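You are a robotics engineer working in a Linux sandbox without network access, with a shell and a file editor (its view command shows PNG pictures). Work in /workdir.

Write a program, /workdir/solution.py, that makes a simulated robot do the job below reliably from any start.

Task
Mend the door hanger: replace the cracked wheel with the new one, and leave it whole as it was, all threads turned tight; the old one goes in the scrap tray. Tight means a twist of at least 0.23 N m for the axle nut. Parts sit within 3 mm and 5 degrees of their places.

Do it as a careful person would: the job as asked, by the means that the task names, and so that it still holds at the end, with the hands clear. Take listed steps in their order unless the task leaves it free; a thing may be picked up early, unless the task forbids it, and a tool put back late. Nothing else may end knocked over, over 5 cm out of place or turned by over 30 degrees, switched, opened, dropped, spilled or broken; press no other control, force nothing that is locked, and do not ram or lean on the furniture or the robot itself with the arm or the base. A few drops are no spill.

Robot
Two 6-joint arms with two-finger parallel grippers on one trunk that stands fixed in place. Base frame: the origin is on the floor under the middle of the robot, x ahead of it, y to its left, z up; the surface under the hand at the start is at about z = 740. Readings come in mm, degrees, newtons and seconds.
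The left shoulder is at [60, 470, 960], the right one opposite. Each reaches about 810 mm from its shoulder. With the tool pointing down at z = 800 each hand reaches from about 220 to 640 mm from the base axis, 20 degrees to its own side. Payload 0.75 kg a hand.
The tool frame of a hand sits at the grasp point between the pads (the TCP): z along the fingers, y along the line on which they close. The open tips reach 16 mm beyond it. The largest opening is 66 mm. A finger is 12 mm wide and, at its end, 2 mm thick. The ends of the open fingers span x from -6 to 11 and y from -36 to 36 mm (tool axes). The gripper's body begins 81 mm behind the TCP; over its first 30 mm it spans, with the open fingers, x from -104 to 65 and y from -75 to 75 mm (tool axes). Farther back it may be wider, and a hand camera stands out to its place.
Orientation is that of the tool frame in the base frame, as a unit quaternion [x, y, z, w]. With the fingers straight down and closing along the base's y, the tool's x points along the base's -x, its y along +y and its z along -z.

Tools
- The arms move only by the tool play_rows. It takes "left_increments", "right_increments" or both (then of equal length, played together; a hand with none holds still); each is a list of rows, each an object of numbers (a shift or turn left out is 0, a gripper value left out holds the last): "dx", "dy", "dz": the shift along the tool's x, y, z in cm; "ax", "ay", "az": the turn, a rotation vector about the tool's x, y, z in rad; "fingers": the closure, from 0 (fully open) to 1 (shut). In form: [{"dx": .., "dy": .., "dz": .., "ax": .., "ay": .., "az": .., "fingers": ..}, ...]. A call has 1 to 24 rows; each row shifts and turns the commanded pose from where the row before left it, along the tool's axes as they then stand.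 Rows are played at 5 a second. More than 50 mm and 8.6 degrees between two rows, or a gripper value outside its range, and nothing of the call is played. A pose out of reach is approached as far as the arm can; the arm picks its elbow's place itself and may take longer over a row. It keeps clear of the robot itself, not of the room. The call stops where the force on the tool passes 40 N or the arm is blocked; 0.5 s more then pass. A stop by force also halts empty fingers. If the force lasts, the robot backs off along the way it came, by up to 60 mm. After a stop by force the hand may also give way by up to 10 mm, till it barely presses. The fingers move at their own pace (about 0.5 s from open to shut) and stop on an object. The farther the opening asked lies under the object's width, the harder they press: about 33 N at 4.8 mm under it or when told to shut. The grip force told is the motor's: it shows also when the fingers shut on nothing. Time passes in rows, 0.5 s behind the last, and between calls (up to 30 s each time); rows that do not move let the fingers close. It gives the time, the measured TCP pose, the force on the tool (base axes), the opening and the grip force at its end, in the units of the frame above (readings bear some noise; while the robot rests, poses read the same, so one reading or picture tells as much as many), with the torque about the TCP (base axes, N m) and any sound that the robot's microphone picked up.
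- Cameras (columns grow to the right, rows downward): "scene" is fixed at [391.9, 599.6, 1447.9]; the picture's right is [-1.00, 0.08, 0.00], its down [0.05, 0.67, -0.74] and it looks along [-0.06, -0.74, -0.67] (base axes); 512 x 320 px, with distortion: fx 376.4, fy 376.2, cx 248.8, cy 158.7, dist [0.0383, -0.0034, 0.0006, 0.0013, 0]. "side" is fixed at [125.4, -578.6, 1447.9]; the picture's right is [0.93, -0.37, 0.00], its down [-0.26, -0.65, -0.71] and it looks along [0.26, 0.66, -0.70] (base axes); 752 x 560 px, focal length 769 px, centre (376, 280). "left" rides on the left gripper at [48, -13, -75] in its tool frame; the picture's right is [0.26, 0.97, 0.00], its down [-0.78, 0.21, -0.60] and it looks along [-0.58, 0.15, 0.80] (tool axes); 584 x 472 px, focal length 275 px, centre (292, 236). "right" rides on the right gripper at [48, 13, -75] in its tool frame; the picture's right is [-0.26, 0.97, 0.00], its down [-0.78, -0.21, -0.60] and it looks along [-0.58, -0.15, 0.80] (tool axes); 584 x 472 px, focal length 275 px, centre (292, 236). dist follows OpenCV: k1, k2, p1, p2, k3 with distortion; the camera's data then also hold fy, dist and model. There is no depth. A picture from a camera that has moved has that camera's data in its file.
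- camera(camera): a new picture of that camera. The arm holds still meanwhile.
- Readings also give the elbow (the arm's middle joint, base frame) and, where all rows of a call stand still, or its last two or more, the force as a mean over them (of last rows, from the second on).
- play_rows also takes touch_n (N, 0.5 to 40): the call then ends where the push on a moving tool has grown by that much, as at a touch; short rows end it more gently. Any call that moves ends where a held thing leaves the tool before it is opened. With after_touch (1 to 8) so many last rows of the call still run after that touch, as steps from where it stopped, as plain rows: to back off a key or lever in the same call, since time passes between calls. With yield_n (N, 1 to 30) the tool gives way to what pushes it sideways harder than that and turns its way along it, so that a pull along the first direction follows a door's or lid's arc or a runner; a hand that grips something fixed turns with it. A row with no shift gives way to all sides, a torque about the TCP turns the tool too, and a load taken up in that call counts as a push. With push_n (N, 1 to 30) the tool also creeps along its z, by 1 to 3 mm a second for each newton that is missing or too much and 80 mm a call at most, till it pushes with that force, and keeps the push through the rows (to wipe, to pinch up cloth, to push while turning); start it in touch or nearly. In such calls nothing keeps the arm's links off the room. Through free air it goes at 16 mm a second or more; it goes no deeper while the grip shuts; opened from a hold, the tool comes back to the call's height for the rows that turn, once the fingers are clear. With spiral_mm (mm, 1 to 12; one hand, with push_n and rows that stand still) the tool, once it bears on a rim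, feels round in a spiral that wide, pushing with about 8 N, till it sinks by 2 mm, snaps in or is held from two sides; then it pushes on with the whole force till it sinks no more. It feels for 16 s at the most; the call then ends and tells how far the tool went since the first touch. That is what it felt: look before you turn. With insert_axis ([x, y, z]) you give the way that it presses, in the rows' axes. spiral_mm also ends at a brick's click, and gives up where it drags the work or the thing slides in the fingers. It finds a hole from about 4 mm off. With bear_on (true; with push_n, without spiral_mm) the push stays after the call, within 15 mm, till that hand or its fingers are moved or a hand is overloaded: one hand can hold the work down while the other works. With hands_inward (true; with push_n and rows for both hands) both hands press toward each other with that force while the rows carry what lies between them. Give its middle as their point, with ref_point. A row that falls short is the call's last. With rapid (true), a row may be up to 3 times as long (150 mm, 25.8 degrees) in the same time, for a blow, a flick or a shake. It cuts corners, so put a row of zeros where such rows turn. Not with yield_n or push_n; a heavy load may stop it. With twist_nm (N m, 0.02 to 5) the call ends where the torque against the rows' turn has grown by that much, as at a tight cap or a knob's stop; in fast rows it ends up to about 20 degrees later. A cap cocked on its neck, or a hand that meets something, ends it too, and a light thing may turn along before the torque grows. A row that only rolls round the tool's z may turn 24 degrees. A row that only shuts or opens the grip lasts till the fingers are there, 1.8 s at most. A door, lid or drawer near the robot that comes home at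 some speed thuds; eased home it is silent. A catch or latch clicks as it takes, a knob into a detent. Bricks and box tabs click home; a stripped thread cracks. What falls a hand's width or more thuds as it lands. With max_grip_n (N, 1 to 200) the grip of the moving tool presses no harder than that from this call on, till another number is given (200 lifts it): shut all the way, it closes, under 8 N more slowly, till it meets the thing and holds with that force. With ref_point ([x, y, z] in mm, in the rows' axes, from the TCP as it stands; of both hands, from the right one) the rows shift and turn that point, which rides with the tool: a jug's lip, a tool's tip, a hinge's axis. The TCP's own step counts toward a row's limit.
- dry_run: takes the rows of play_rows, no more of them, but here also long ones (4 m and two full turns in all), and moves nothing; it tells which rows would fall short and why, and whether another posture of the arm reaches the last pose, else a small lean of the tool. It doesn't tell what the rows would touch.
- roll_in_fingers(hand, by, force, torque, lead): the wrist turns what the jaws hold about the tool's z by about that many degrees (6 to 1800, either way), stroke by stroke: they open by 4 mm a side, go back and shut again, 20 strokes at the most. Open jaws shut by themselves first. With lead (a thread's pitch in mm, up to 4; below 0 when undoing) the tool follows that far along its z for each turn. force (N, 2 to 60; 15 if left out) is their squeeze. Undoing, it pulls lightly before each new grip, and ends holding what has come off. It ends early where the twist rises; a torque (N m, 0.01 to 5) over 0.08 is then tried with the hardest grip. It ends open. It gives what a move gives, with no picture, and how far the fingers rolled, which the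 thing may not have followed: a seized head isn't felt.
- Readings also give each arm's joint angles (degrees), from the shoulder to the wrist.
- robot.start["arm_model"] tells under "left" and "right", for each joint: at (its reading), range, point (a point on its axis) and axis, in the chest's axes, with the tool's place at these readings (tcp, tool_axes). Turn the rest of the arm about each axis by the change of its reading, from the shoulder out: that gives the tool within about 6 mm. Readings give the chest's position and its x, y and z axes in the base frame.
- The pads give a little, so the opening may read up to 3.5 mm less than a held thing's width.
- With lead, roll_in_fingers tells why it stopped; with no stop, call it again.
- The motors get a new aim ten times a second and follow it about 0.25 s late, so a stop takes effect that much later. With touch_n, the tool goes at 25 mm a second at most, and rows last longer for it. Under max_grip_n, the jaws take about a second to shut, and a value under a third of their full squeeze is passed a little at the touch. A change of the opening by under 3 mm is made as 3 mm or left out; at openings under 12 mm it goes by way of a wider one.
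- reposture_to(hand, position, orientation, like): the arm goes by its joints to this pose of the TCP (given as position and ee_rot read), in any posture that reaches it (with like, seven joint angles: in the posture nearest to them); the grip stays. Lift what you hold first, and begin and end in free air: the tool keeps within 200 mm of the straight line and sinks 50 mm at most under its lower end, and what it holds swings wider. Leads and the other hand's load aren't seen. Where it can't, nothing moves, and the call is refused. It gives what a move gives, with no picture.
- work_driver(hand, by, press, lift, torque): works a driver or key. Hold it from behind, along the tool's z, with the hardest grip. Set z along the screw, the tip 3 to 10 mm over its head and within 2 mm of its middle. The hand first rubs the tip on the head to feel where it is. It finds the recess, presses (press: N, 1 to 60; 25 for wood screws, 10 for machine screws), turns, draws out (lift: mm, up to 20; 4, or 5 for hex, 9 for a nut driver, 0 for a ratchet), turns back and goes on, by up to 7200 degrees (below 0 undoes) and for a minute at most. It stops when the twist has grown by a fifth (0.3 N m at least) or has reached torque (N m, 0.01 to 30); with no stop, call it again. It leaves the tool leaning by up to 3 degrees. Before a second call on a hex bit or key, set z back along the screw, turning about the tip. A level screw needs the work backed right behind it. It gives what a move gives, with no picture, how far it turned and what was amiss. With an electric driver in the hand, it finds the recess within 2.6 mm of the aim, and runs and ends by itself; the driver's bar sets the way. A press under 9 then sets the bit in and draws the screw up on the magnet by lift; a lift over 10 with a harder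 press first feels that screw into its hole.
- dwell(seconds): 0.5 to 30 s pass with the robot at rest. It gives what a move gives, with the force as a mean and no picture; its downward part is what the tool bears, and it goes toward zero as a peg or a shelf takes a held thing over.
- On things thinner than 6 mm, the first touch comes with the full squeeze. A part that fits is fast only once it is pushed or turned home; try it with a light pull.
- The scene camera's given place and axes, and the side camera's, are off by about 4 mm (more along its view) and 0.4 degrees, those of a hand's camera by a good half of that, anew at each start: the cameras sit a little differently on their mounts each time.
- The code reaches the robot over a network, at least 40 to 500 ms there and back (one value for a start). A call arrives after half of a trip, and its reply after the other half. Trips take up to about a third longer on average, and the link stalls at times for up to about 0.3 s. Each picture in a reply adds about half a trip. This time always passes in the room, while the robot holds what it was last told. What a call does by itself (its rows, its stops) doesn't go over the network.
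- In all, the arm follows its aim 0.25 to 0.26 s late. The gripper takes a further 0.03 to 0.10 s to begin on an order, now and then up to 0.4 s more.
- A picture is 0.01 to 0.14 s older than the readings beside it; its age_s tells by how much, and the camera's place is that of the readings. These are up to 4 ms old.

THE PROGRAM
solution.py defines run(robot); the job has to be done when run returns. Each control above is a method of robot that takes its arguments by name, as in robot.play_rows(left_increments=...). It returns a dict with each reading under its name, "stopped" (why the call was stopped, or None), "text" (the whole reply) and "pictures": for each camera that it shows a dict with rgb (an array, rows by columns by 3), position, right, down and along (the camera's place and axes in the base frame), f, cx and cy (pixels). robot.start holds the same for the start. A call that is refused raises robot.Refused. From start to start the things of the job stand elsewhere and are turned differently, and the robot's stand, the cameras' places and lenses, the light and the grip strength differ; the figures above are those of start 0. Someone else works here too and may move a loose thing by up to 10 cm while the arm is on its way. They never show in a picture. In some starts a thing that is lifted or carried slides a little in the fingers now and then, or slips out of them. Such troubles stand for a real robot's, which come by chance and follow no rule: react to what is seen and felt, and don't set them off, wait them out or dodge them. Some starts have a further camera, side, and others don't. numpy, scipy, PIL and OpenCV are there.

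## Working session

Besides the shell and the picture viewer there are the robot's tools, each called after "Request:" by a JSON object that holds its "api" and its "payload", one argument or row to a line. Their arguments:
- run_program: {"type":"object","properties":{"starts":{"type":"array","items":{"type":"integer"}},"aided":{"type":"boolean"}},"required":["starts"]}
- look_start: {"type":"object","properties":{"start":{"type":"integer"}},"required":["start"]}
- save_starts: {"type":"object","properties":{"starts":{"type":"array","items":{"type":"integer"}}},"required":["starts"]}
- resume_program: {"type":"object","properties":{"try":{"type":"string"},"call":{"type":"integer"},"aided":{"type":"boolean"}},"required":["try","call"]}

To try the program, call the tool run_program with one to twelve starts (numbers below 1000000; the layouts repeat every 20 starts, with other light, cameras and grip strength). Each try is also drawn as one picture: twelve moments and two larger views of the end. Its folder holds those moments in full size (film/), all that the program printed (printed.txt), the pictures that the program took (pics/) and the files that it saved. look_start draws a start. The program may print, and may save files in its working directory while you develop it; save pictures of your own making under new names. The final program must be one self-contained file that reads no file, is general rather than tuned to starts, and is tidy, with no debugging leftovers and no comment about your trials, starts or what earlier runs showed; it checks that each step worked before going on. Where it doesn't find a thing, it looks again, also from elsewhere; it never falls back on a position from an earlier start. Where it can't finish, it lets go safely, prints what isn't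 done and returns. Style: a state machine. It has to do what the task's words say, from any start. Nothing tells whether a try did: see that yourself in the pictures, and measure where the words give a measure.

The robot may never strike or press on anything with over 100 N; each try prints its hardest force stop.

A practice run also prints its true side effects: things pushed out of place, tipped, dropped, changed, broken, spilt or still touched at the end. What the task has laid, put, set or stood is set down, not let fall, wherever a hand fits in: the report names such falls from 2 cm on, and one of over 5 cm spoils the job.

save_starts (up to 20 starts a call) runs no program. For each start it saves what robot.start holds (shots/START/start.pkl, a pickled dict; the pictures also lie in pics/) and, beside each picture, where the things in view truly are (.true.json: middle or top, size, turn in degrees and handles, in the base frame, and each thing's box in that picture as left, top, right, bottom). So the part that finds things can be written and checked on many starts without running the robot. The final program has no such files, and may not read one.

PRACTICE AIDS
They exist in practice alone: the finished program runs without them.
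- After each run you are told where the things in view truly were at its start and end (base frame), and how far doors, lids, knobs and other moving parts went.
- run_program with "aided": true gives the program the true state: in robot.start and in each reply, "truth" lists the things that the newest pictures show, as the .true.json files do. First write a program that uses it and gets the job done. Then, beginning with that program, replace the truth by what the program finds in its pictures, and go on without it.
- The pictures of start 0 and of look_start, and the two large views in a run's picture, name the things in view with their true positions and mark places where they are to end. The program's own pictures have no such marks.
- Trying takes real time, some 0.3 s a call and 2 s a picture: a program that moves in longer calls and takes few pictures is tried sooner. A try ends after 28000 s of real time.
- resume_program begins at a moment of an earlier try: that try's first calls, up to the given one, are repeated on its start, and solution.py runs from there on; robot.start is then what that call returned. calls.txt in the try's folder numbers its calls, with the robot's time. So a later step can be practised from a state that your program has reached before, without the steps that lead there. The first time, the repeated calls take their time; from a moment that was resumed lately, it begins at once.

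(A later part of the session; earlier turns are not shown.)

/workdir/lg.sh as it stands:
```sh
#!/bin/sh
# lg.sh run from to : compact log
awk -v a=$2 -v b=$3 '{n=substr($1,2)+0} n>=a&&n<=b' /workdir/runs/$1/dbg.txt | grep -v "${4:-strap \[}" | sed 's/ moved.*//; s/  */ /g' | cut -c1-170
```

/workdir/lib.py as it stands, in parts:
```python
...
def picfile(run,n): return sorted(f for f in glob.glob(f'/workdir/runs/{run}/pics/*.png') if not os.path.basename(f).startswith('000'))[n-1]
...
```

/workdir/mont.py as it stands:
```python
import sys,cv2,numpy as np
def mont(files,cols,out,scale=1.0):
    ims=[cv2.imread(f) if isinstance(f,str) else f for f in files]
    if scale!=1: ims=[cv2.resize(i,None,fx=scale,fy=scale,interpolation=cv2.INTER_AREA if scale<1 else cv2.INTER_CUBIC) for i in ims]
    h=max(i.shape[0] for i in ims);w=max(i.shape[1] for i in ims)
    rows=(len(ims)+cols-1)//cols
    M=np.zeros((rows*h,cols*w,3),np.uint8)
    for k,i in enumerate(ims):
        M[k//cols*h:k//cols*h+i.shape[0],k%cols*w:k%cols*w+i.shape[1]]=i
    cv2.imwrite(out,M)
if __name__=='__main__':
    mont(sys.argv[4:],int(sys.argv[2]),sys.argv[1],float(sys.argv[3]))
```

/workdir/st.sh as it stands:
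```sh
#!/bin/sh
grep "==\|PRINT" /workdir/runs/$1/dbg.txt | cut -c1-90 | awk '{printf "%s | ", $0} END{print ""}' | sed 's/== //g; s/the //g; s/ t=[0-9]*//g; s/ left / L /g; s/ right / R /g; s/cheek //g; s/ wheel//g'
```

Request:
{"api": "run_program", "payload": {
  "starts": [13,16,17,18,19,1,3,4,5,7],
  "aided": true
}}

```text
start 13: the program ran to its end; ended at 1312 s after 636 calls; force stops 1, the hardest at 40 N; side effects: none; picture: runs/029_start13/film.png
truly, at the start (base frame, mm): new wheel middle [442.0, -184.0, 751.0], turned -95.0 degrees; brass collar middle [470.0, 55.0, 809.0], turned -90.0 degrees; cheek plate middle [470.0, 23.0, 818.0], turned -90.0 degrees; axle nut middle [470.0, 55.0, 826.0], turned -90.0 degrees; axle nut middle [470.0, -9.0, 826.0], turned -90.0 degrees; cracked wheel middle [470.0, 55.0, 794.0], turned -90.0 degrees; scrap top [344.0, 332.0, 744.0], turned -91.0 degrees; combination spanner middle [315.0, 49.0, 757.0], turned -104.0 degrees; spanner rest middle [315.0, 49.0, 747.0], turned -104.0 degrees; hanger strap middle [470.0, 107.0, 801.0], turned -90.0 degrees; scrap tray middle [344.0, 332.0, 754.0], turned -91.0 degrees; star knob middle [340.0, 449.0, 754.0], turned 0.0 degrees; brass liner middle [420.0, 459.0, 762.0], turned 0.0 degrees; thumb nut middle [267.0, 442.0, 749.0], turned 0.0 degrees; nylon liner middle [348.0, -270.0, 748.0], turned -115.0 degrees; drill bushing middle [480.0, 459.0, 763.0], turned 0.0 degrees
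truly, at the end (base frame, mm): new wheel middle [468.0, 54.0, 794.0], turned -74.0 degrees; brass collar middle [469.0, 54.0, 809.0], turned -116.0 degrees; cheek plate middle [468.0, 23.0, 818.0], turned -91.0 degrees; axle nut middle [469.0, 55.0, 826.0], turned 77.0 degrees; axle nut middle [468.0, -9.0, 826.0], turned 135.0 degrees; cracked wheel middle [345.0, 331.0, 755.0], turned -90.0 degrees; scrap top [343.0, 330.0, 744.0], turned -91.0 degrees; rubber buffer middle [290.0, -370.0, 749.0], turned 0.0 degrees; nylon liner middle [360.0, -345.0, 748.0], turned -75.0 degrees; star knob middle [340.0, 449.0, 754.0], turned 0.0 degrees; thumb nut middle [267.0, 442.0, 749.0], turned 0.0 degrees; scrap tray middle [343.0, 330.0, 754.0], turned -91.0 degrees; nylon liner middle [348.0, -270.0, 748.0], turned -115.0 degrees; brass liner middle [420.0, 459.0, 762.0], turned 0.0 degrees; slide bar middle [335.0, -515.0, 748.0], turned -85.0 degrees; star knob middle [340.0, 529.0, 754.0], turned 0.0 degrees
Setback in pick: TEST: let go of the new wheel at [ -21. -237.   49.]
Setback in carry: TEST: let go of the new wheel at [ -21. -233.   83.]
Setback in pick: TEST: let go of the new wheel at [ -99. -144.   47.]
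Setback in carry: TEST: let go of the cheek plate at [ 40. 187.  77.]
Setback in fit: stopped in row 1 (left hand): the force on the tool passed its limit at 40 N (the readings are from after the stop); the commanded pose is now the measured one
The hanger is mended.
calls 637 pics 74 real 1251 wait 1119 undone 0

start 16: the program ran to its end; ended at 1302 s after 559 calls; force stops 0; side effects: none; picture: runs/029_start16/film.png
truly, at the start (base frame, mm): new wheel middle [382.0, -321.0, 751.0], turned 97.0 degrees; brass collar middle [520.0, -95.0, 809.0], turned -90.0 degrees; cheek plate middle [520.0, -127.0, 818.0], turned -90.0 degrees; axle nut middle [520.0, -95.0, 826.0], turned -90.0 degrees; axle nut middle [520.0, -159.0, 826.0], turned -90.0 degrees; cracked wheel middle [520.0, -95.0, 794.0], turned -90.0 degrees; scrap top [348.0, 114.0, 744.0], turned -87.0 degrees; scrap tray middle [348.0, 114.0, 754.0], turned -87.0 degrees; combination spanner middle [359.0, -90.0, 757.0], turned -86.0 degrees; thumb nut middle [317.0, 292.0, 749.0], turned 0.0 degrees; star knob middle [390.0, 299.0, 754.0], turned 0.0 degrees; spanner rest middle [358.0, -90.0, 747.0], turned -86.0 degrees; hanger strap middle [520.0, -43.0, 801.0], turned -90.0 degrees; brass liner middle [470.0, 309.0, 762.0], turned 0.0 degrees; thick washer middle [320.0, 355.0, 744.0], turned 0.0 degrees; drill bushing middle [530.0, 309.0, 763.0], turned 0.0 degrees
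truly, at the end (base frame, mm): new wheel middle [521.0, -94.0, 794.0], turned -87.0 degrees; brass collar middle [521.0, -94.0, 809.0], turned -115.0 degrees; cheek plate middle [521.0, -127.0, 818.0], turned -90.0 degrees; axle nut middle [521.0, -95.0, 826.0], turned 18.0 degrees; axle nut middle [521.0, -159.0, 826.0], turned 76.0 degrees; cracked wheel middle [343.0, 112.0, 755.0], turned -26.0 degrees; scrap top [348.0, 114.0, 744.0], turned -87.0 degrees; star knob middle [390.0, 379.0, 754.0], turned 0.0 degrees; thick washer middle [320.0, 355.0, 744.0], turned 0.0 degrees; thick washer middle [320.0, 415.0, 744.0], turned 0.0 degrees; thumb nut middle [317.0, 292.0, 749.0], turned 0.0 degrees; star knob middle [390.0, 299.0, 754.0], turned 0.0 degrees; nylon liner middle [398.0, -420.0, 748.0], turned -115.0 degrees; keeper bar middle [355.0, 495.0, 751.0], turned -78.0 degrees; brass liner middle [470.0, 371.0, 762.0], turned 0.0 degrees; rubber buffer middle [340.0, -520.0, 749.0], turned 0.0 degrees
Setback in carry: TEST: let go of the cracked wheel at [-43.  79.  88.]
Setback in carry: TEST: let go of the cracked wheel at [-119.   53.   75.]
Setback in carry: TEST: let go of the cracked wheel at [-177.  215.   63.]
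Setback in carry: TEST: let go of the collar at [ -1.  -4. 126.]
The hanger is mended.
calls 560 pics 70 real 1228 wait 1095 undone 0

start 17: the program ran to its end; ended at 1172 s after 548 calls; force stops 0; side effects: none; picture: runs/029_start17/film.png
truly, at the start (base frame, mm): new wheel middle [379.0, -395.0, 751.0], turned -42.0 degrees; cheek plate middle [470.0, -177.0, 818.0], turned -90.0 degrees; axle nut middle [470.0, -145.0, 826.0], turned -90.0 degrees; axle nut middle [470.0, -209.0, 826.0], turned -90.0 degrees; cracked wheel middle [470.0, -145.0, 794.0], turned -90.0 degrees; scrap top [400.0, 140.0, 744.0], turned -62.0 degrees; combination spanner middle [353.0, -180.0, 757.0], turned -65.0 degrees; spanner rest middle [353.0, -180.0, 747.0], turned -65.0 degrees; hanger strap middle [470.0, -93.0, 801.0], turned -90.0 degrees; scrap tray middle [400.0, 140.0, 754.0], turned -62.0 degrees; thumb nut middle [267.0, 242.0, 749.0], turned 0.0 degrees; star knob middle [340.0, 249.0, 754.0], turned 0.0 degrees; brass liner middle [420.0, 259.0, 762.0], turned 0.0 degrees; nylon liner middle [348.0, -470.0, 748.0], turned -115.0 degrees; thick washer middle [270.0, 305.0, 744.0], turned 0.0 degrees; drill bushing middle [480.0, 259.0, 763.0], turned 0.0 degrees
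truly, at the end (base frame, mm): new wheel middle [471.0, -144.0, 794.0], turned -38.0 degrees; cheek plate middle [471.0, -177.0, 818.0], turned -90.0 degrees; axle nut middle [470.0, -144.0, 826.0], turned 135.0 degrees; axle nut middle [470.0, -208.0, 826.0], turned -165.0 degrees; cracked wheel middle [397.0, 140.0, 755.0], turned -110.0 degrees; scrap top [399.0, 138.0, 744.0], turned -62.0 degrees; star knob middle [340.0, 329.0, 754.0], turned 0.0 degrees; keeper bar middle [305.0, 445.0, 751.0], turned -78.0 degrees; thick washer middle [270.0, 365.0, 744.0], turned 0.0 degrees; brass liner middle [420.0, 321.0, 762.0], turned 0.0 degrees; thick washer middle [270.0, 305.0, 744.0], turned 0.0 degrees; star knob middle [340.0, 249.0, 754.0], turned 0.0 degrees; nylon liner middle [348.0, -470.0, 748.0], turned -115.0 degrees; thumb nut middle [267.0, 242.0, 749.0], turned 0.0 degrees; brass liner middle [420.0, 259.0, 762.0], turned 0.0 degrees; drill bushing middle [480.0, 321.0, 763.0], turned 0.0 degrees
Setback in carry: TEST: let go of the collar at [ -25. -197.   43.]
Setback in pick: TEST: let go of the cracked wheel at [-83. 128.  48.]
Setback in pick: TEST: let go of the collar at [ -16. -193.   38.]
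Setback in pick: TEST: let go of the collar at [ -12. -191.   47.]
The hanger is mended.
calls 549 pics 68 real 1206 wait 1081 undone 0

start 18: the program ran to its end; ended at 1350 s after 654 calls; force stops 0; side effects: none; picture: runs/029_start18/film.png
truly, at the start (base frame, mm): new wheel middle [471.0, -339.0, 751.0], turned 75.0 degrees; brass collar middle [520.0, -95.0, 809.0], turned -90.0 degrees; cheek plate middle [520.0, -127.0, 818.0], turned -90.0 degrees; axle nut middle [520.0, -95.0, 826.0], turned -90.0 degrees; axle nut middle [520.0, -159.0, 826.0], turned -90.0 degrees; cracked wheel middle [520.0, -95.0, 794.0], turned -90.0 degrees; scrap top [393.0, 175.0, 744.0], turned -97.0 degrees; combination spanner middle [387.0, -103.0, 757.0], turned -63.0 degrees; spanner rest middle [387.0, -103.0, 747.0], turned -63.0 degrees; scrap tray middle [393.0, 175.0, 754.0], turned -97.0 degrees; hanger strap middle [520.0, -43.0, 801.0], turned -90.0 degrees; thumb nut middle [317.0, 292.0, 749.0], turned 0.0 degrees; star knob middle [390.0, 299.0, 754.0], turned 0.0 degrees; brass liner middle [470.0, 309.0, 762.0], turned 0.0 degrees; nylon liner middle [398.0, -420.0, 748.0], turned -115.0 degrees; thick washer middle [320.0, 355.0, 744.0], turned 0.0 degrees
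truly, at the end (base frame, mm): new wheel middle [521.0, -94.0, 794.0], turned -62.0 degrees; brass collar middle [521.0, -94.0, 809.0], turned -57.0 degrees; cheek plate middle [521.0, -126.0, 818.0], turned -90.0 degrees; axle nut middle [521.0, -95.0, 826.0], turned -162.0 degrees; axle nut middle [522.0, -159.0, 826.0], turned 136.0 degrees; cracked wheel middle [393.0, 178.0, 755.0], turned -46.0 degrees; scrap top [395.0, 178.0, 744.0], turned -97.0 degrees; star knob middle [390.0, 379.0, 754.0], turned 0.0 degrees; thick washer middle [320.0, 355.0, 744.0], turned 0.0 degrees; thumb nut middle [317.0, 292.0, 749.0], turned 0.0 degrees; star knob middle [390.0, 299.0, 754.0], turned 0.0 degrees; nylon liner middle [398.0, -420.0, 748.0], turned -115.0 degrees; rubber buffer middle [340.0, -520.0, 749.0], turned 0.0 degrees; brass liner middle [470.0, 309.0, 762.0], turned 0.0 degrees; nylon liner middle [410.0, -495.0, 748.0], turned -75.0 degrees; drill bushing middle [530.0, 371.0, 763.0], turned 0.0 degrees
Setback in carry: TEST: let go of the axle nut at [ 11. -17. 112.]
Setback in pick: TEST: let go of the axle nut at [  4. -26. 120.]
Setback in pick: TEST: let go of the collar at [ -4.  -3. 112.]
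Setback in pick: TEST: let go of the cracked wheel at [-181.  150.   50.]
The hanger is mended.
calls 655 pics 74 real 1385 wait 1251 undone 0

start 19: the program ran to its end; ended at 1265 s after 564 calls; force stops 0; side effects: none; picture: runs/029_start19/film.png
truly, at the start (base frame, mm): new wheel middle [417.0, -257.0, 751.0], turned -170.0 degrees; brass collar middle [470.0, -45.0, 809.0], turned -90.0 degrees; cheek plate middle [470.0, -77.0, 818.0], turned -90.0 degrees; axle nut middle [470.0, -45.0, 826.0], turned -90.0 degrees; axle nut middle [470.0, -109.0, 826.0], turned -90.0 degrees; cracked wheel middle [470.0, -45.0, 794.0], turned -90.0 degrees; scrap top [325.0, 168.0, 744.0], turned -89.0 degrees; scrap tray middle [325.0, 168.0, 754.0], turned -89.0 degrees; combination spanner middle [337.0, -20.0, 757.0], turned -121.0 degrees; spanner rest middle [337.0, -20.0, 747.0], turned -121.0 degrees; hanger strap middle [470.0, 7.0, 801.0], turned -90.0 degrees; star knob middle [340.0, 349.0, 754.0], turned 0.0 degrees; thumb nut middle [267.0, 342.0, 749.0], turned 0.0 degrees; brass liner middle [420.0, 359.0, 762.0], turned 0.0 degrees; leaflet middle [637.0, 13.0, 873.0], turned -95.0 degrees; drill bushing middle [480.0, 359.0, 763.0], turned 0.0 degrees
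truly, at the end (base frame, mm): new wheel middle [471.0, -45.0, 794.0], turned 71.0 degrees; brass collar middle [472.0, -45.0, 809.0], turned -113.0 degrees; cheek plate middle [471.0, -76.0, 818.0], turned -90.0 degrees; axle nut middle [471.0, -45.0, 826.0], turned 16.0 degrees; axle nut middle [472.0, -109.0, 826.0], turned -163.0 degrees; cracked wheel middle [325.0, 171.0, 755.0], turned 136.0 degrees; scrap top [325.0, 172.0, 744.0], turned -89.0 degrees; star knob middle [340.0, 349.0, 754.0], turned 0.0 degrees; star knob middle [340.0, 429.0, 754.0], turned 0.0 degrees; thumb nut middle [267.0, 342.0, 749.0], turned 0.0 degrees; nylon liner middle [348.0, -370.0, 748.0], turned -115.0 degrees; thick washer middle [270.0, 405.0, 744.0], turned 0.0 degrees; rubber buffer middle [290.0, -470.0, 749.0], turned 0.0 degrees; brass liner middle [420.0, 359.0, 762.0], turned 0.0 degrees; brass liner middle [420.0, 421.0, 762.0], turned 0.0 degrees; nylon liner middle [360.0, -445.0, 748.0], turned -75.0 degrees
Setback in carry: TEST: let go of the axle nut at [-53. -33.  74.]
Setback in pick: TEST: let go of the cheek plate at [  2. -35. 115.]
Setback in pick: TEST: let go of the cheek plate at [  4. -35. 116.]
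Setback in pick: TEST: let go of the collar at [  0.  -2. 130.]
The hanger is mended.
calls 565 pics 70 real 1224 wait 1090 undone 0

start 1: the program ran to its end; ended at 972 s after 415 calls; force stops 0; side effects: none; picture: runs/029_start1/film.png
truly, at the start (base frame, mm): new wheel middle [310.0, -262.0, 751.0], turned -91.0 degrees; cheek plate middle [470.0, -77.0, 818.0], turned -90.0 degrees; axle nut middle [470.0, -45.0, 826.0], turned -90.0 degrees; axle nut middle [470.0, -109.0, 826.0], turned -90.0 degrees; cracked wheel middle [470.0, -45.0, 794.0], turned -90.0 degrees; scrap top [326.0, 188.0, 744.0], turned -117.0 degrees; scrap tray middle [326.0, 188.0, 754.0], turned -117.0 degrees; star knob middle [340.0, 349.0, 754.0], turned 0.0 degrees; brass liner middle [420.0, 359.0, 762.0], turned 0.0 degrees; drill bushing middle [480.0, 359.0, 763.0], turned 0.0 degrees; combination spanner middle [354.0, -53.0, 757.0], turned -87.0 degrees; thumb nut middle [267.0, 342.0, 749.0], turned 0.0 degrees; hanger strap middle [470.0, 7.0, 801.0], turned -90.0 degrees; spanner rest middle [354.0, -53.0, 747.0], turned -87.0 degrees; stop pin middle [540.0, 359.0, 772.0], turned 0.0 degrees; brass liner middle [420.0, 421.0, 762.0], turned 0.0 degrees
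truly, at the end (base frame, mm): new wheel middle [470.0, -45.0, 794.0], turned 149.0 degrees; brass collar middle [470.0, -45.0, 809.0], turned 138.0 degrees; cheek plate middle [540.0, -115.0, 744.0], turned -105.0 degrees; axle nut middle [472.0, -184.0, 744.0], turned 30.0 degrees; axle nut middle [419.0, -183.0, 744.0], turned -30.0 degrees; cracked wheel middle [328.0, 189.0, 755.0], turned -49.0 degrees; scrap top [327.0, 191.0, 744.0], turned -117.0 degrees; hanger strap middle [470.0, 8.0, 801.0], turned -90.0 degrees; combination spanner middle [354.0, -53.0, 757.0], turned -87.0 degrees; leaflet middle [680.0, 47.0, 873.0], turned -71.0 degrees; spanner rest middle [354.0, -53.0, 747.0], turned -87.0 degrees; bolt guide middle [480.0, -360.0, 751.0], turned -84.0 degrees; star knob middle [340.0, 349.0, 754.0], turned 0.0 degrees; star knob middle [340.0, 429.0, 754.0], turned 0.0 degrees; thumb nut middle [267.0, 342.0, 749.0], turned 0.0 degrees; thick washer middle [270.0, 405.0, 744.0], turned 0.0 degrees
Setback in carry: stopped in row 5 (right hand): the held thing left the tool; the commanded pose is now the measured one
Setback in pick: TEST: let go of the collar at [  1.  -2. 130.]
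Setback in pick: TEST: let go of the cracked wheel at [ -1.   6. 110.]
Setback in carry: TEST: let go of the cracked wheel at [-26.  73.  87.]
Setback in carry: TEST: let go of the collar at [  7. -24. 122.]
Setback in pick: there is no way to grip the cheek plate
Setback in pick: there is no way to grip the cheek plate
Setback in pick: there is no way to grip the cheek plate
Setback in pick: there is no way to grip the cheek plate
Setback in pick: there is no way to grip the cheek plate
Setback in pick: there is no way to grip the cheek plate
Setback in pick: there is no way to grip the cheek plate
Setback in pick: there is no way to grip the cheek plate
Setback in pick: there is no way to grip the cheek plate
Setback in pick: there is no way to grip the cheek plate
Setback in pick: there is no way to grip the cheek plate
Setback in pick: there is no way to grip the cheek plate
^^^^
KeyboardInterrupt: calls

calls 416 pics 65 real 973 wait 829 undone 5

start 3: the program ran to its end; ended at 771 s after 293 calls; force stops 0; side effects: none; picture: runs/029_start3/film.png
truly, at the start (base frame, mm): new wheel middle [416.0, -343.0, 751.0], turned -125.0 degrees; cheek plate middle [520.0, -127.0, 818.0], turned -90.0 degrees; axle nut middle [520.0, -95.0, 826.0], turned -90.0 degrees; axle nut middle [520.0, -159.0, 826.0], turned -90.0 degrees; cracked wheel middle [520.0, -95.0, 794.0], turned -90.0 degrees; scrap top [334.0, 152.0, 744.0], turned -71.0 degrees; combination spanner middle [417.0, -112.0, 757.0], turned -64.0 degrees; spanner rest middle [416.0, -113.0, 747.0], turned -64.0 degrees; scrap tray middle [334.0, 152.0, 754.0], turned -71.0 degrees; hanger strap middle [520.0, -43.0, 801.0], turned -90.0 degrees; thumb nut middle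 [317.0, 292.0, 749.0], turned 0.0 degrees; star knob middle [390.0, 299.0, 754.0], turned 0.0 degrees; thick washer middle [320.0, 355.0, 744.0], turned 0.0 degrees; brass liner middle [470.0, 309.0, 762.0], turned 0.0 degrees; nylon liner middle [398.0, -420.0, 748.0], turned -115.0 degrees; star knob middle [390.0, 379.0, 754.0], turned 0.0 degrees
truly, at the end (base frame, mm): brass collar middle [519.0, -95.0, 779.0], turned -90.0 degrees; new wheel middle [416.0, -343.0, 751.0], turned -125.0 degrees; brass collar middle [537.0, -289.0, 744.0], turned -101.0 degrees; cheek plate middle [461.0, -157.0, 755.0], turned -86.0 degrees; axle nut middle [523.0, -233.0, 744.0], turned 30.0 degrees; axle nut middle [476.0, -260.0, 744.0], turned -31.0 degrees; cracked wheel middle [329.0, 15.0, 751.0], turned -75.0 degrees; scrap top [334.0, 152.0, 744.0], turned -71.0 degrees; star knob middle [390.0, 379.0, 754.0], turned 0.0 degrees; thick washer middle [320.0, 355.0, 744.0], turned 0.0 degrees; thick washer middle [320.0, 415.0, 744.0], turned 0.0 degrees; thumb nut middle [317.0, 292.0, 749.0], turned 0.0 degrees; star knob middle [390.0, 299.0, 754.0], turned 0.0 degrees; nylon liner middle [398.0, -420.0, 748.0], turned -115.0 degrees; keeper bar middle [355.0, 495.0, 751.0], turned -78.0 degrees; rubber buffer middle [340.0, -520.0, 749.0], turned 0.0 degrees
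Setback in pick: TEST: let go of the cheek plate at [  2. -35. 130.]
Setback in carry: TEST: let go of the cheek plate at [-49. -65. 104.]
Setback in pick: there is no way to grip the cheek plate
Setback in pick: there is no way to grip the cheek plate
Setback in pick: there is no way to grip the cheek plate
Setback in pick: there is no way to grip the cheek plate
Setback in pick: there is no way to grip the cheek plate
Setback in pick: there is no way to grip the cheek plate
Setback in pick: there is no way to grip the cheek plate
Setback in pick: there is no way to grip the cheek plate
Setback in pick: there is no way to grip the cheek plate
Setback in pick: there is no way to grip the cheek plate
Setback in pick: there is no way to grip the cheek plate
Not done: the cracked wheel is not in the scrap tray; the new wheel is not in its place; the collar is not in its place; the cheek plate is not in its place; the axle nut is not in its place; the post's nut is not in its place; the axle nut is not turned tight; the post's nut is not turned tight
calls 294 pics 46 real 732 wait 626 undone 8

start 4: the program ran to its end; ended at 1223 s after 570 calls; force stops 0; side effects: none; picture: runs/029_start4/film.png
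truly, at the start (base frame, mm): new wheel middle [575.0, 32.0, 751.0], turned 74.0 degrees; brass collar middle [470.0, -45.0, 809.0], turned -90.0 degrees; cheek plate middle [470.0, -77.0, 818.0], turned -90.0 degrees; axle nut middle [470.0, -45.0, 826.0], turned -90.0 degrees; axle nut middle [470.0, -109.0, 826.0], turned -90.0 degrees; cracked wheel middle [470.0, -45.0, 794.0], turned -90.0 degrees; scrap top [354.0, 218.0, 744.0], turned -66.0 degrees; combination spanner middle [341.0, -79.0, 757.0], turned -80.0 degrees; spanner rest middle [341.0, -79.0, 747.0], turned -80.0 degrees; hanger strap middle [470.0, 7.0, 801.0], turned -90.0 degrees; scrap tray middle [354.0, 218.0, 754.0], turned -66.0 degrees; star knob middle [340.0, 349.0, 754.0], turned 0.0 degrees; thumb nut middle [267.0, 342.0, 749.0], turned 0.0 degrees; brass liner middle [420.0, 359.0, 762.0], turned 0.0 degrees; drill bushing middle [480.0, 359.0, 763.0], turned 0.0 degrees; nylon liner middle [348.0, -370.0, 748.0], turned -115.0 degrees
truly, at the end (base frame, mm): new wheel middle [468.0, -45.0, 794.0], turned 60.0 degrees; brass collar middle [469.0, -45.0, 809.0], turned 114.0 degrees; cheek plate middle [468.0, -76.0, 818.0], turned -92.0 degrees; axle nut middle [469.0, -45.0, 826.0], turned -176.0 degrees; axle nut middle [468.0, -109.0, 826.0], turned 99.0 degrees; cracked wheel middle [355.0, 219.0, 755.0], turned -13.0 degrees; scrap top [354.0, 218.0, 744.0], turned -66.0 degrees; star knob middle [340.0, 349.0, 754.0], turned 0.0 degrees; star knob middle [340.0, 429.0, 754.0], turned 0.0 degrees; thumb nut middle [267.0, 342.0, 749.0], turned 0.0 degrees; thick washer middle [270.0, 405.0, 744.0], turned 0.0 degrees; nylon liner middle [348.0, -370.0, 748.0],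 turned -115.0 degrees; brass liner middle [420.0, 359.0, 762.0], turned 0.0 degrees; brass liner middle [420.0, 421.0, 762.0], turned 0.0 degrees; rubber buffer middle [290.0, -470.0, 749.0], turned 0.0 degrees; thick washer middle [270.0, 465.0, 744.0], turned 0.0 degrees
Setback in carry: TEST: let go of the post's nut at [-12. -95. 116.]
Setback in carry: TEST: let go of the cracked wheel at [-12.  85.  87.]
Setback in carry: TEST: let go of the cracked wheel at [-96. 119.  45.]
Setback in carry: TEST: let go of the post's nut at [ -5. -64. 130.]
The hanger is mended.
calls 571 pics 69 real 1182 wait 1065 undone 0

start 5: the program ran to its end; ended at 1262 s after 586 calls; force stops 0; side effects: none; picture: runs/029_start5/film.png
truly, at the start (base frame, mm): new wheel middle [560.0, -69.0, 751.0], turned -178.0 degrees; cheek plate middle [470.0, -77.0, 818.0], turned -90.0 degrees; axle nut middle [470.0, -45.0, 826.0], turned -90.0 degrees; axle nut middle [470.0, -109.0, 826.0], turned -90.0 degrees; cracked wheel middle [470.0, -45.0, 794.0], turned -90.0 degrees; scrap top [356.0, 138.0, 744.0], turned -114.0 degrees; combination spanner middle [314.0, -70.0, 757.0], turned -90.0 degrees; spanner rest middle [314.0, -70.0, 747.0], turned -90.0 degrees; scrap tray middle [356.0, 138.0, 754.0], turned -114.0 degrees; hanger strap middle [470.0, 7.0, 801.0], turned -90.0 degrees; star knob middle [340.0, 349.0, 754.0], turned 0.0 degrees; thumb nut middle [267.0, 342.0, 749.0], turned 0.0 degrees; brass liner middle [420.0, 359.0, 762.0], turned 0.0 degrees; nylon liner middle [348.0, -370.0, 748.0], turned -115.0 degrees; drill bushing middle [480.0, 359.0, 763.0], turned 0.0 degrees; bolt guide middle [480.0, -360.0, 751.0], turned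 -84.0 degrees
truly, at the end (base frame, mm): new wheel middle [469.0, -44.0, 794.0], turned 172.0 degrees; cheek plate middle [468.0, -76.0, 818.0], turned 89.0 degrees; axle nut middle [469.0, -45.0, 826.0], turned 136.0 degrees; axle nut middle [468.0, -109.0, 826.0], turned -105.0 degrees; cracked wheel middle [360.0, 141.0, 755.0], turned -90.0 degrees; scrap top [357.0, 140.0, 744.0], turned -114.0 degrees; star knob middle [340.0, 349.0, 754.0], turned 0.0 degrees; star knob middle [340.0, 429.0, 754.0], turned 0.0 degrees; thumb nut middle [267.0, 342.0, 749.0], turned 0.0 degrees; nylon liner middle [348.0, -370.0, 748.0], turned -115.0 degrees; thick washer middle [270.0, 405.0, 744.0], turned 0.0 degrees; rubber buffer middle [290.0, -470.0, 749.0], turned 0.0 degrees; brass liner middle [420.0, 359.0, 762.0], turned 0.0 degrees; nylon liner middle [360.0, -445.0, 748.0], turned -75.0 degrees; brass liner middle [420.0, 421.0, 762.0], turned 0.0 degrees; thick washer middle [270.0, 465.0, 744.0], turned 0.0 degrees
Setback in pick: TEST: let go of the new wheel at [ 88. -23.  46.]
Setback in pick: TEST: let go of the new wheel at [ 91. -21.  49.]
Setback in carry: TEST: let go of the new wheel at [ 84. -25.  80.]
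The hanger is mended.
calls 587 pics 67 real 1240 wait 1110 undone 0

start 7: the program ran to its end; ended at 2357 s after 867 calls; force stops 0; side effects: none; picture: runs/029_start7/film.png
truly, at the start (base frame, mm): new wheel middle [400.0, -324.0, 751.0], turned -95.0 degrees; brass collar middle [470.0, -145.0, 809.0], turned -90.0 degrees; cheek plate middle [470.0, -177.0, 818.0], turned -90.0 degrees; axle nut middle [470.0, -145.0, 826.0], turned -90.0 degrees; axle nut middle [470.0, -209.0, 826.0], turned -90.0 degrees; cracked wheel middle [470.0, -145.0, 794.0], turned -90.0 degrees; scrap top [338.0, 113.0, 744.0], turned -107.0 degrees; combination spanner middle [360.0, -154.0, 757.0], turned -71.0 degrees; scrap tray middle [338.0, 113.0, 754.0], turned -107.0 degrees; hanger strap middle [470.0, -93.0, 801.0], turned -90.0 degrees; spanner rest middle [360.0, -154.0, 747.0], turned -71.0 degrees; thumb nut middle [267.0, 242.0, 749.0], turned 0.0 degrees; star knob middle [340.0, 249.0, 754.0], turned 0.0 degrees; brass liner middle [420.0, 259.0, 762.0], turned 0.0 degrees; thick washer middle [270.0, 305.0, 744.0], turned 0.0 degrees; drill bushing middle [480.0, 259.0, 763.0], turned 0.0 degrees
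truly, at the end (base frame, mm): new wheel middle [469.0, -145.0, 794.0], turned -101.0 degrees; brass collar middle [469.0, -145.0, 809.0], turned -86.0 degrees; cheek plate middle [469.0, -176.0, 818.0], turned -91.0 degrees; axle nut middle [469.0, -145.0, 826.0], turned -46.0 degrees; axle nut middle [469.0, -209.0, 826.0], turned -104.0 degrees; cracked wheel middle [337.0, 115.0, 755.0], turned -45.0 degrees; scrap top [338.0, 113.0, 744.0], turned -107.0 degrees; star knob middle [340.0, 329.0, 754.0], turned 0.0 degrees; keeper bar middle [305.0, 445.0, 751.0], turned -78.0 degrees; thick washer middle [270.0, 365.0, 744.0], turned 0.0 degrees; thick washer middle [270.0, 305.0, 744.0], turned 0.0 degrees; brass liner middle [420.0, 321.0, 762.0], turned 0.0 degrees; star knob middle [340.0, 249.0, 754.0], turned 0.0 degrees; nylon liner middle [348.0, -470.0, 748.0], turned -115.0 degrees; thumb nut middle [267.0, 242.0, 749.0], turned 0.0 degrees; brass liner middle [420.0, 259.0, 762.0], turned 0.0 degrees
Setback in carry: TEST: let go of the cheek plate at [-49. -64.  91.]
Setback in carry: TEST: let go of the collar at [-121.  -21.   79.]
Setback in pick: TEST: let go of the cheek plate at [-109.  -76.   56.]
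Setback in pick: TEST: let go of the cheek plate at [-100.  -73.   66.]
Setback in pick: the fingers did not close on the collar
Setback in pick: the fingers do not get down to the collar
The hanger is mended.
calls 868 pics 190 real 2454 wait 2088 undone 0
```

```bash
cd /workdir; grep -n "== screw\|== inspect" runs/029_start4/dbg.txt; awk '/== screw/{f=1} f' runs/029_start4/dbg.txt | grep "roll\|STOPPED\|== \|track" | grep -v "roll [0-9]" | sed 's/  */ /g; s/F \[.*//' | cut -c1-110 | awk 'NR>8' | grep -v "roll -[23][0-9][0-9]" | head -70
```

```text
513:[390] == screw the axle nut seat right t=856
621:[491] == screw the post's nut seat right t=1045
691:[562] == inspect None seat right t=1168
[450] STOPPED stopped in row 17 (right hand): the torque grew by the amount asked; the commanded pose is now t
[455] roll -2.5 twist 5.29 torque 0.19 w 16.2 [ 0.34 0.69 98.64] 
[456] roll -2.5 twist 2.8 torque 0.21 w 16.2 [ 0.57 0.49 98.65] 
[457] roll -2.5 twist 0.4 torque 0.24 w 16.2 [ 0.64 0.5 98.68] 
[458] roll -2.5 twist -1.91 torque 0.27 w 16.2 [ 0.64 0.4 98.65] 
[459] roll -2.5 twist -4.29 torque 0.32 w 16.2 [ 0.7 0.42 98.67] 
[463] roll -2.5 twist -6.91 torque 0.26 w 16.2 [ 0.03 0.19 98.62] 
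[464] roll -2.5 twist -9.01 torque 0.32 w 16.2 [ 0. -0.02 98.58] 
[465] roll -2.5 twist -11.51 torque 0.43 w 16.2 [-0.19 0.04 98.85] 
[466] == confirm the axle nut seat right t=1006
[470] track axle nut pic [60] share 0.87 merit 0.85 [-2.25 -0.99 87.42] tilt 0.45 yaw 34.39
[470] == pick the post's nut seat right t=1010
[472] track axle nut pic [61] share 0.93 merit 0.86 [ 13.56 -191.48 3.84] tilt 0.11 yaw 120.23
[478] == carry the post's nut seat right t=1022
[481] track axle nut pic [62] share 0.94 merit 0.3 [ -1.46 -65.75 116.07] tilt 0.39 yaw 178.71 ERR [-0.46 -0.7
[484] == recover the post's nut seat right t=1033
[484] == search the post's nut seat right t=1033
[491] track axle nut pic [65] share 0.84 merit 0.9 [ -2.63 -64.75 95.06] tilt 1.61 yaw 143.62 ERR [-0.63 -0.75
[491] == screw the post's nut seat right t=1045
[493] track axle nut pic [66] share 0.85 merit 0.85 [ -2.97 -64.94 95.18] tilt 1.06 yaw 143.58 ERR [-0.97 -0.9
[546] STOPPED stopped in row 13 (right hand): the torque grew by the amount asked; the commanded pose is now t
[554] roll -2.5 twist 148.8 torque 0.33 w 15.9 [ -1.9 -64. 100.92] 
[555] roll -2.5 twist 146.6 torque 0.39 w 16.2 [ -2.04 -63.89 101.08] 
[556] roll -2.5 twist 144.1 torque 0.39 w 16.2 [ -1.66 -63.94 100.91] 
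[557] roll -2.5 twist 141.69 torque 0.4 w 16.5 [ -1.58 -64.05 101.13] 
[558] roll -2.5 twist 139.19 torque 0.41 w 16.5 [ -1.28 -63.92 101.01] 
[559] == confirm the post's nut seat right t=1166
[562] track axle nut pic [67] share 0.89 merit 0.87 [ -1.79 -64.54 87.32] tilt 0.51 yaw -171.61 ERR [ 0.21 -0.
[562] == inspect None seat right t=1168
[566] track scrap tray pic [68] share 0.62 merit 0.32 [-115.72 264.24 -0.04] tilt 0.12 yaw 113.87 ERR [ 0.28 1
[566] track cracked wheel pic [68] share 0.99 merit 0.86 [-115.39 263.79 14.68] tilt 0.62 yaw 178.08 ERR [-0.4
[568] track cheek plate pic [69] share 0.98 merit 0.56 [ -1.88 -31.13 78.41] tilt 0.85 yaw -1.23 ERR [ 0.12 -0
[568] track axle nut pic [69] share 0.89 merit 0.68 [-1.96 0.14 87.13] tilt 0.45 yaw 34.49 ERR [-0.96 0.14 1.1
[568] track axle nut pic [69] share 0.98 merit 0.69 [ -2.34 -63.52 86.48] tilt 0.18 yaw -171.61 ERR [-0.34 0.4
[568] == finish None seat left t=1179
```

```bash
cd /workdir && grep "track cheek\|spot cheek" runs/029_start3/dbg.txt | sed 's/  */ /g' | cut -c1-150 | tail -4; grep "track cheek\|spot cheek" runs/029_start1/dbg.txt | sed 's/  */ /g' | cut -c1-150| tail -2; ./st.sh 029_start7 | cut -c300-2600; grep "track brass" runs/029_start7/dbg.txt | sed 's/  */ /g' | cut -c1-150 | awk 'NR%2==0' | head -30
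```

```text
[278] spot cheek plate pic [41, 42] share 0.86 merit 0.81 [-58.7 -61.86 13.2 ] tilt 42.57 yaw -175.69 ERR [ 0.37 0.14 -1.73] 139
[280] track cheek plate pic [43] share 0.85 merit 0.9 [-58.36 -61.49 14.42] tilt 42.77 yaw -175.68 ERR [ 0.7 0.52 -0.51] 139
[288] spot cheek plate pic [44, 45] share 0.78 merit 0.8 [-58.46 -61.79 13.12] tilt 42.82 yaw 4.3 ERR [ 0.6 0.21 -1.8 ] 139
[290] track cheek plate pic [46] share 0.73 merit 0.81 [-58.61 -61.33 13.82] tilt 43.91 yaw 4.34 ERR [ 0.46 0.67 -1.11] 139
[412] spot cheek plate pic [63, 64] share 0.94 merit 0.97 [ 69.79 -70.02 4.62] tilt 3.89 yaw -15.24 ERR [-0.21 -0.02 0.72] 180
[414] track cheek plate pic [65] share 0.94 merit 1.01 [ 70.17 -69.54 4.54] tilt 2.92 yaw -15.29 ERR [0.16 0.47 0.64] 180
 nut bench R | [170] confirm post's nut bench R | [174] pick plate bench R | [182] carry plate bench R | [185] PRINT Setback in carry: TEST: let go of plate at [-49. -64.  91.] | [185] recover plate bench R | [185] search plate bench R | [194] pick collar bench R | [201] carry collar bench R | [204] PRINT Setback in carry: TEST: let go of collar at [-121.  -21.   79.] | [204] recover collar bench R | [204] search collar bench R | [212] pick cracked tray R | [219] carry cracked tray R | [223] set_down cracked tray R | [226] confirm cracked tray R | [230] pick plate bench R | [241] PRINT Setback in pick: TEST: let go of plate at [-109.  -76.   56.] | [241] recover plate bench R | [241] search plate bench R | [249] pick plate bench R | [258] PRINT Setback in pick: TEST: let go of plate at [-100.  -73.   66.] | [258] recover plate bench R | [258] search plate bench R | [267] pick collar bench R | [273] PRINT Setback in pick: fingers did not close on collar | [273] recover collar bench R | [273] pick plate bench R | [282] carry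 plate bench R | [285] set_down plate bench R | [289] confirm plate bench R | [293] pick collar bench R | [295] search collar bench R | [306] pick collar bench R | [308] search collar bench R | [358] pick new seat R | [368] carry new seat R | [371] fit new seat R | [377] confirm new seat R | [381] pick collar seat R | [383] search collar seat R | [434] pick collar seat R | [436] search collar seat R | [491] pick collar seat R | [493] search collar seat R | [545] pick collar seat R | [547] search collar seat R | [602] pick collar seat R | [619] PRINT Setback in pick: fingers do not get down to collar | [619] recover collar seat R | [620] pick collar seat R | [624] search collar seat R | [628] pick collar seat R | [647] carry collar seat R | [650] fit collar seat R | [662] confirm collar seat R | [666] pick plate seat R | [675] carry plate seat R | [678] fit plate seat R | [684] confirm plate seat R | [688] pick axle nut seat R | [698] carry axle nut seat R | [707] fit axle nut seat R | [712] confirm axle nut seat R | [715] screw axle nut seat R | [773] confirm axle nut seat R | [776] pick post's nut seat R | [784] carry post's nut seat R | [790] fit post's nut seat R | [794] confirm post's nut seat R | [797] screw post's nut seat R | [859] conf
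[212] track brass collar pic [29] share 0.9 merit 0.89 [-111.67 -16.13 21.81] tilt 13.85 yaw 81.69 ERR [ 0.33 -0.13 -2.19] 13
[269] track brass collar pic [42] share 0.75 merit 0.52 [-97.51 -11.51 19.05] tilt 8.21 yaw 66.76 ERR [-2.51 2.49 12.05] 0
[295] track brass collar pic [46] share 0.45 merit 0.32 [-96.12 -11.96 11.79] tilt 2.82 yaw 65.77 ERR [-0.12 2.04 4.79] 0
[306] track brass collar pic [51] share 1.0 merit 0.15 [ 1.06 -0.44 35.97] tilt 4.9 yaw -111.81 ERR [ 0.06 -0.44 -3.03] 0
[308] track brass collar pic [52] share 0.0 merit 0.17 [ 1.04 -0.49 35.97] tilt 4.9 yaw -111.78 ERR [ 0.04 -0.49 -3.03] 0
[310] track brass collar pic [53] share 0.63 merit 0.48 [-96.65 -15.11 4.02] tilt 8.46 yaw -175.8 ERR [-0.65 -1.11 -2.98] 0
[383] track brass collar pic [76] share 0.54 merit 0.3 [-94.18 -15.31 1.45] tilt 2.27 yaw -178.24 ERR [ 1.82 -1.31 -5.55] 0
[436] track brass collar pic [97] share 0.51 merit 0.33 [-95.53 -14.1 5.06] tilt 2.14 yaw -51.54 ERR [ 0.47 -0.1 -1.94] 0
[438] track brass collar pic [98] share 0.52 merit 0.28 [-95.52 -14.48 4.95] tilt 6.03 yaw -113.15 ERR [ 0.48 -0.48 -2.05] 0
[442] track brass collar pic [100] share 0.49 merit 0.3 [-94.78 -14.35 4.34] tilt 3.17 yaw -11.64 ERR [ 1.22 -0.35 -2.66] 0
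[446] track brass collar pic [102] share 0.63 merit 0.49 [-95.55 -13.54 5.6 ] tilt 2.3 yaw 61.61 ERR [ 0.45 0.46 -1.4 ] 0
[493] track brass collar pic [120] share 0.51 merit 0.42 [-95.96 -14.52 4.52] tilt 0.86 yaw 62.56 ERR [ 0.04 -0.52 -2.48] 0
[496] track brass collar pic [121] share 0.59 merit 0.4 [-95.28 -15.84 3.77] tilt 9.45 yaw -65.49 ERR [ 0.72 -1.84 -3.23] 0
[547] track brass collar pic [141] share 0.5 merit 0.37 [-95.4 -15.88 2.97] tilt 1.13 yaw -65.55 ERR [ 0.6 -1.88 -4.03] 0
[549] track brass collar pic [142] share 0.53 merit 0.33 [-95.43 -14.51 5.09] tilt 3.66 yaw 36.45 ERR [ 0.57 -0.51 -1.91] 0
[553] track brass collar pic [144] share 0.49 merit 0.3 [-95.17 -14.09 4.63] tilt 1.48 yaw -138.08 ERR [ 0.83 -0.09 -2.37] 0
[604] track brass collar pic [164] share 0.49 merit 0.43 [-96.11 -14.43 5.39] tilt 0.52 yaw 129.43 ERR [-0.11 -0.43 -1.61] 0
[624] track brass collar pic [165] share 0.18 merit -0.3 [-96.44 -15.83 2.89] tilt 8.84 yaw 136.76 ERR [-19.44 -1.83 -3.11] 8
[628] track brass collar pic [167] share 1.0 merit 1.11 [-77.64 -15.58 2.12] tilt 16.45 yaw 9.84 ERR [-0.64 -1.58 -3.88] 8
[650] track brass collar pic [169] share 0.85 merit 0.39 [ 0.41 1.93 113.25] tilt 15.96 yaw 2.1 ERR [-0.59 -0.07 -1.75] 17
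```

```bash
cd /workdir && python3 - <<'E'
from lib import *
fs=[picfile('029_start3',43),picfile('029_start1',65),picfile('029_start7',29),picfile('029_start7',53),picfile('029_start7',164),picfile('029_start7',167)]
os.system('python3 mont.py v/m.png 3 0.85 '+' '.join(fs))
E
./lg.sh 029_start13 0 9999 | grep -B14 -A12 "force on the tool" | head -40 | cut -c1-140
```

```text
[527] track axle nut pic [67] share 0.95 merit 0.95 [-82.3 -76.88 3.96] tilt 0.23 yaw -179.92 ERR [-0.3 0.12 -0.04] 0
[527] grasp seat 4.8 ('left', array([-83.96, -73.93, 18.94]), -60, 25) 0.4s
[528] go [-83.96 -73.93 63.14] miss [-0.49 0.13 -0.11 0.13 0.06 -0.27] F [-7.94 11. 3.15] w 27.0
[529] go [-83.93 -73.91 30.94] miss [ 0.62 -0.53 1.43 -0.41 -0.11 0.31] F [-8.53 11.83 4.31] w 27.0
[530] go [-83.96 -73.93 18.94] miss [-0.49 1.19 -0.29 0.33 0.21 0.02] F [ 0.66 -0.6 4.44] w 27.0
[531] settled 1 [ 0.1 0.69 -0.01 0.22 0.03 0.08]
[532] grip 0 16.2 33.4
[533] go [-83.82 -74.19 37.86] miss [-0.97 1.96 -5.84 0.44 0.42 0.3 ] F [ 8.05 -11.64 -7.35] w 16.2
[533] == carry the post's nut seat left t=1072
[534] fly left [ -4.19 -63.6 129.91] yaw -0.45 lean 25.09 slack 22.76 at [ -3.79 -63.71 131.29]
[535] learn left pic 68 res [-0.38 0.4 -0.22]
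[535] track axle nut pic [68] share 0.93 merit 0.35 [ -1.12 -63.78 116.79] tilt 0.82 yaw -120.25 ERR [ 0.88 0.22 -0.21] 0
[535] == fit the post's nut seat left t=1076
[536] go [ -4.81 -63.16 114.48] miss [-1.25 0.34 0.06 0.28 0.26 -0.16] F [ 3.81 -5.7 4.47] w 16.2
[540] STOPPED stopped in row 1 (left hand): the force on the tool passed its limit at 40 N (the readings are from after the stop); the comma
[541] PRINT Setback in fit: stopped in row 1 (left hand): the force on the tool passed its limit at 40 N (the readings are from after the st
[541] == recover the post's nut seat left t=1085
[542] go [ -6.15 -63.46 129.46] miss [ 0.33 -1.5 3.15 -0.11 -0.13 -0.09] F [-0.96 1.79 -7.46] w 16.2
[542] == carry the post's nut seat left t=1086
[543] fly left [ -4.81 -63.16 129.48] yaw -0.72 lean 25.81 slack 25.07 at [ -4.97 -63.83 131.03]
[544] learn left pic 69 res [-0.38 0.41 -0.14]
[544] track axle nut pic [69] share 0.95 merit 0.4 [ -0.76 -63.86 116.61] tilt 0.03 yaw -120.47 ERR [ 0.24 0.14 -0.39] 1
[544] == fit the post's nut seat left t=1089
[545] go [ -6.21 -63.23 114.44] miss [ 0.31 0.34 -0.35 0.02 -0.18 0.39] F [ 3.36 -5.69 4.32] w 16.2
[547] settled 2 [-0.38 0.04 -1.46 0.26 -0.07 -0.14]
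[548] go [ -6.21 -63.23 107.44] miss [-0.43 0.36 -1.25 0.05 0.04 0.03] F [-9.54 16.09 3.12] w 16.2
[549] go [ -1.29 -59.11 105.44] miss [-0.49 -0.16 -3.1 0.61 -0.03 -0.06] F [-17.64 15.02 -3.12] w 16.2
[550] grip 27.3 27.0 0.0
```

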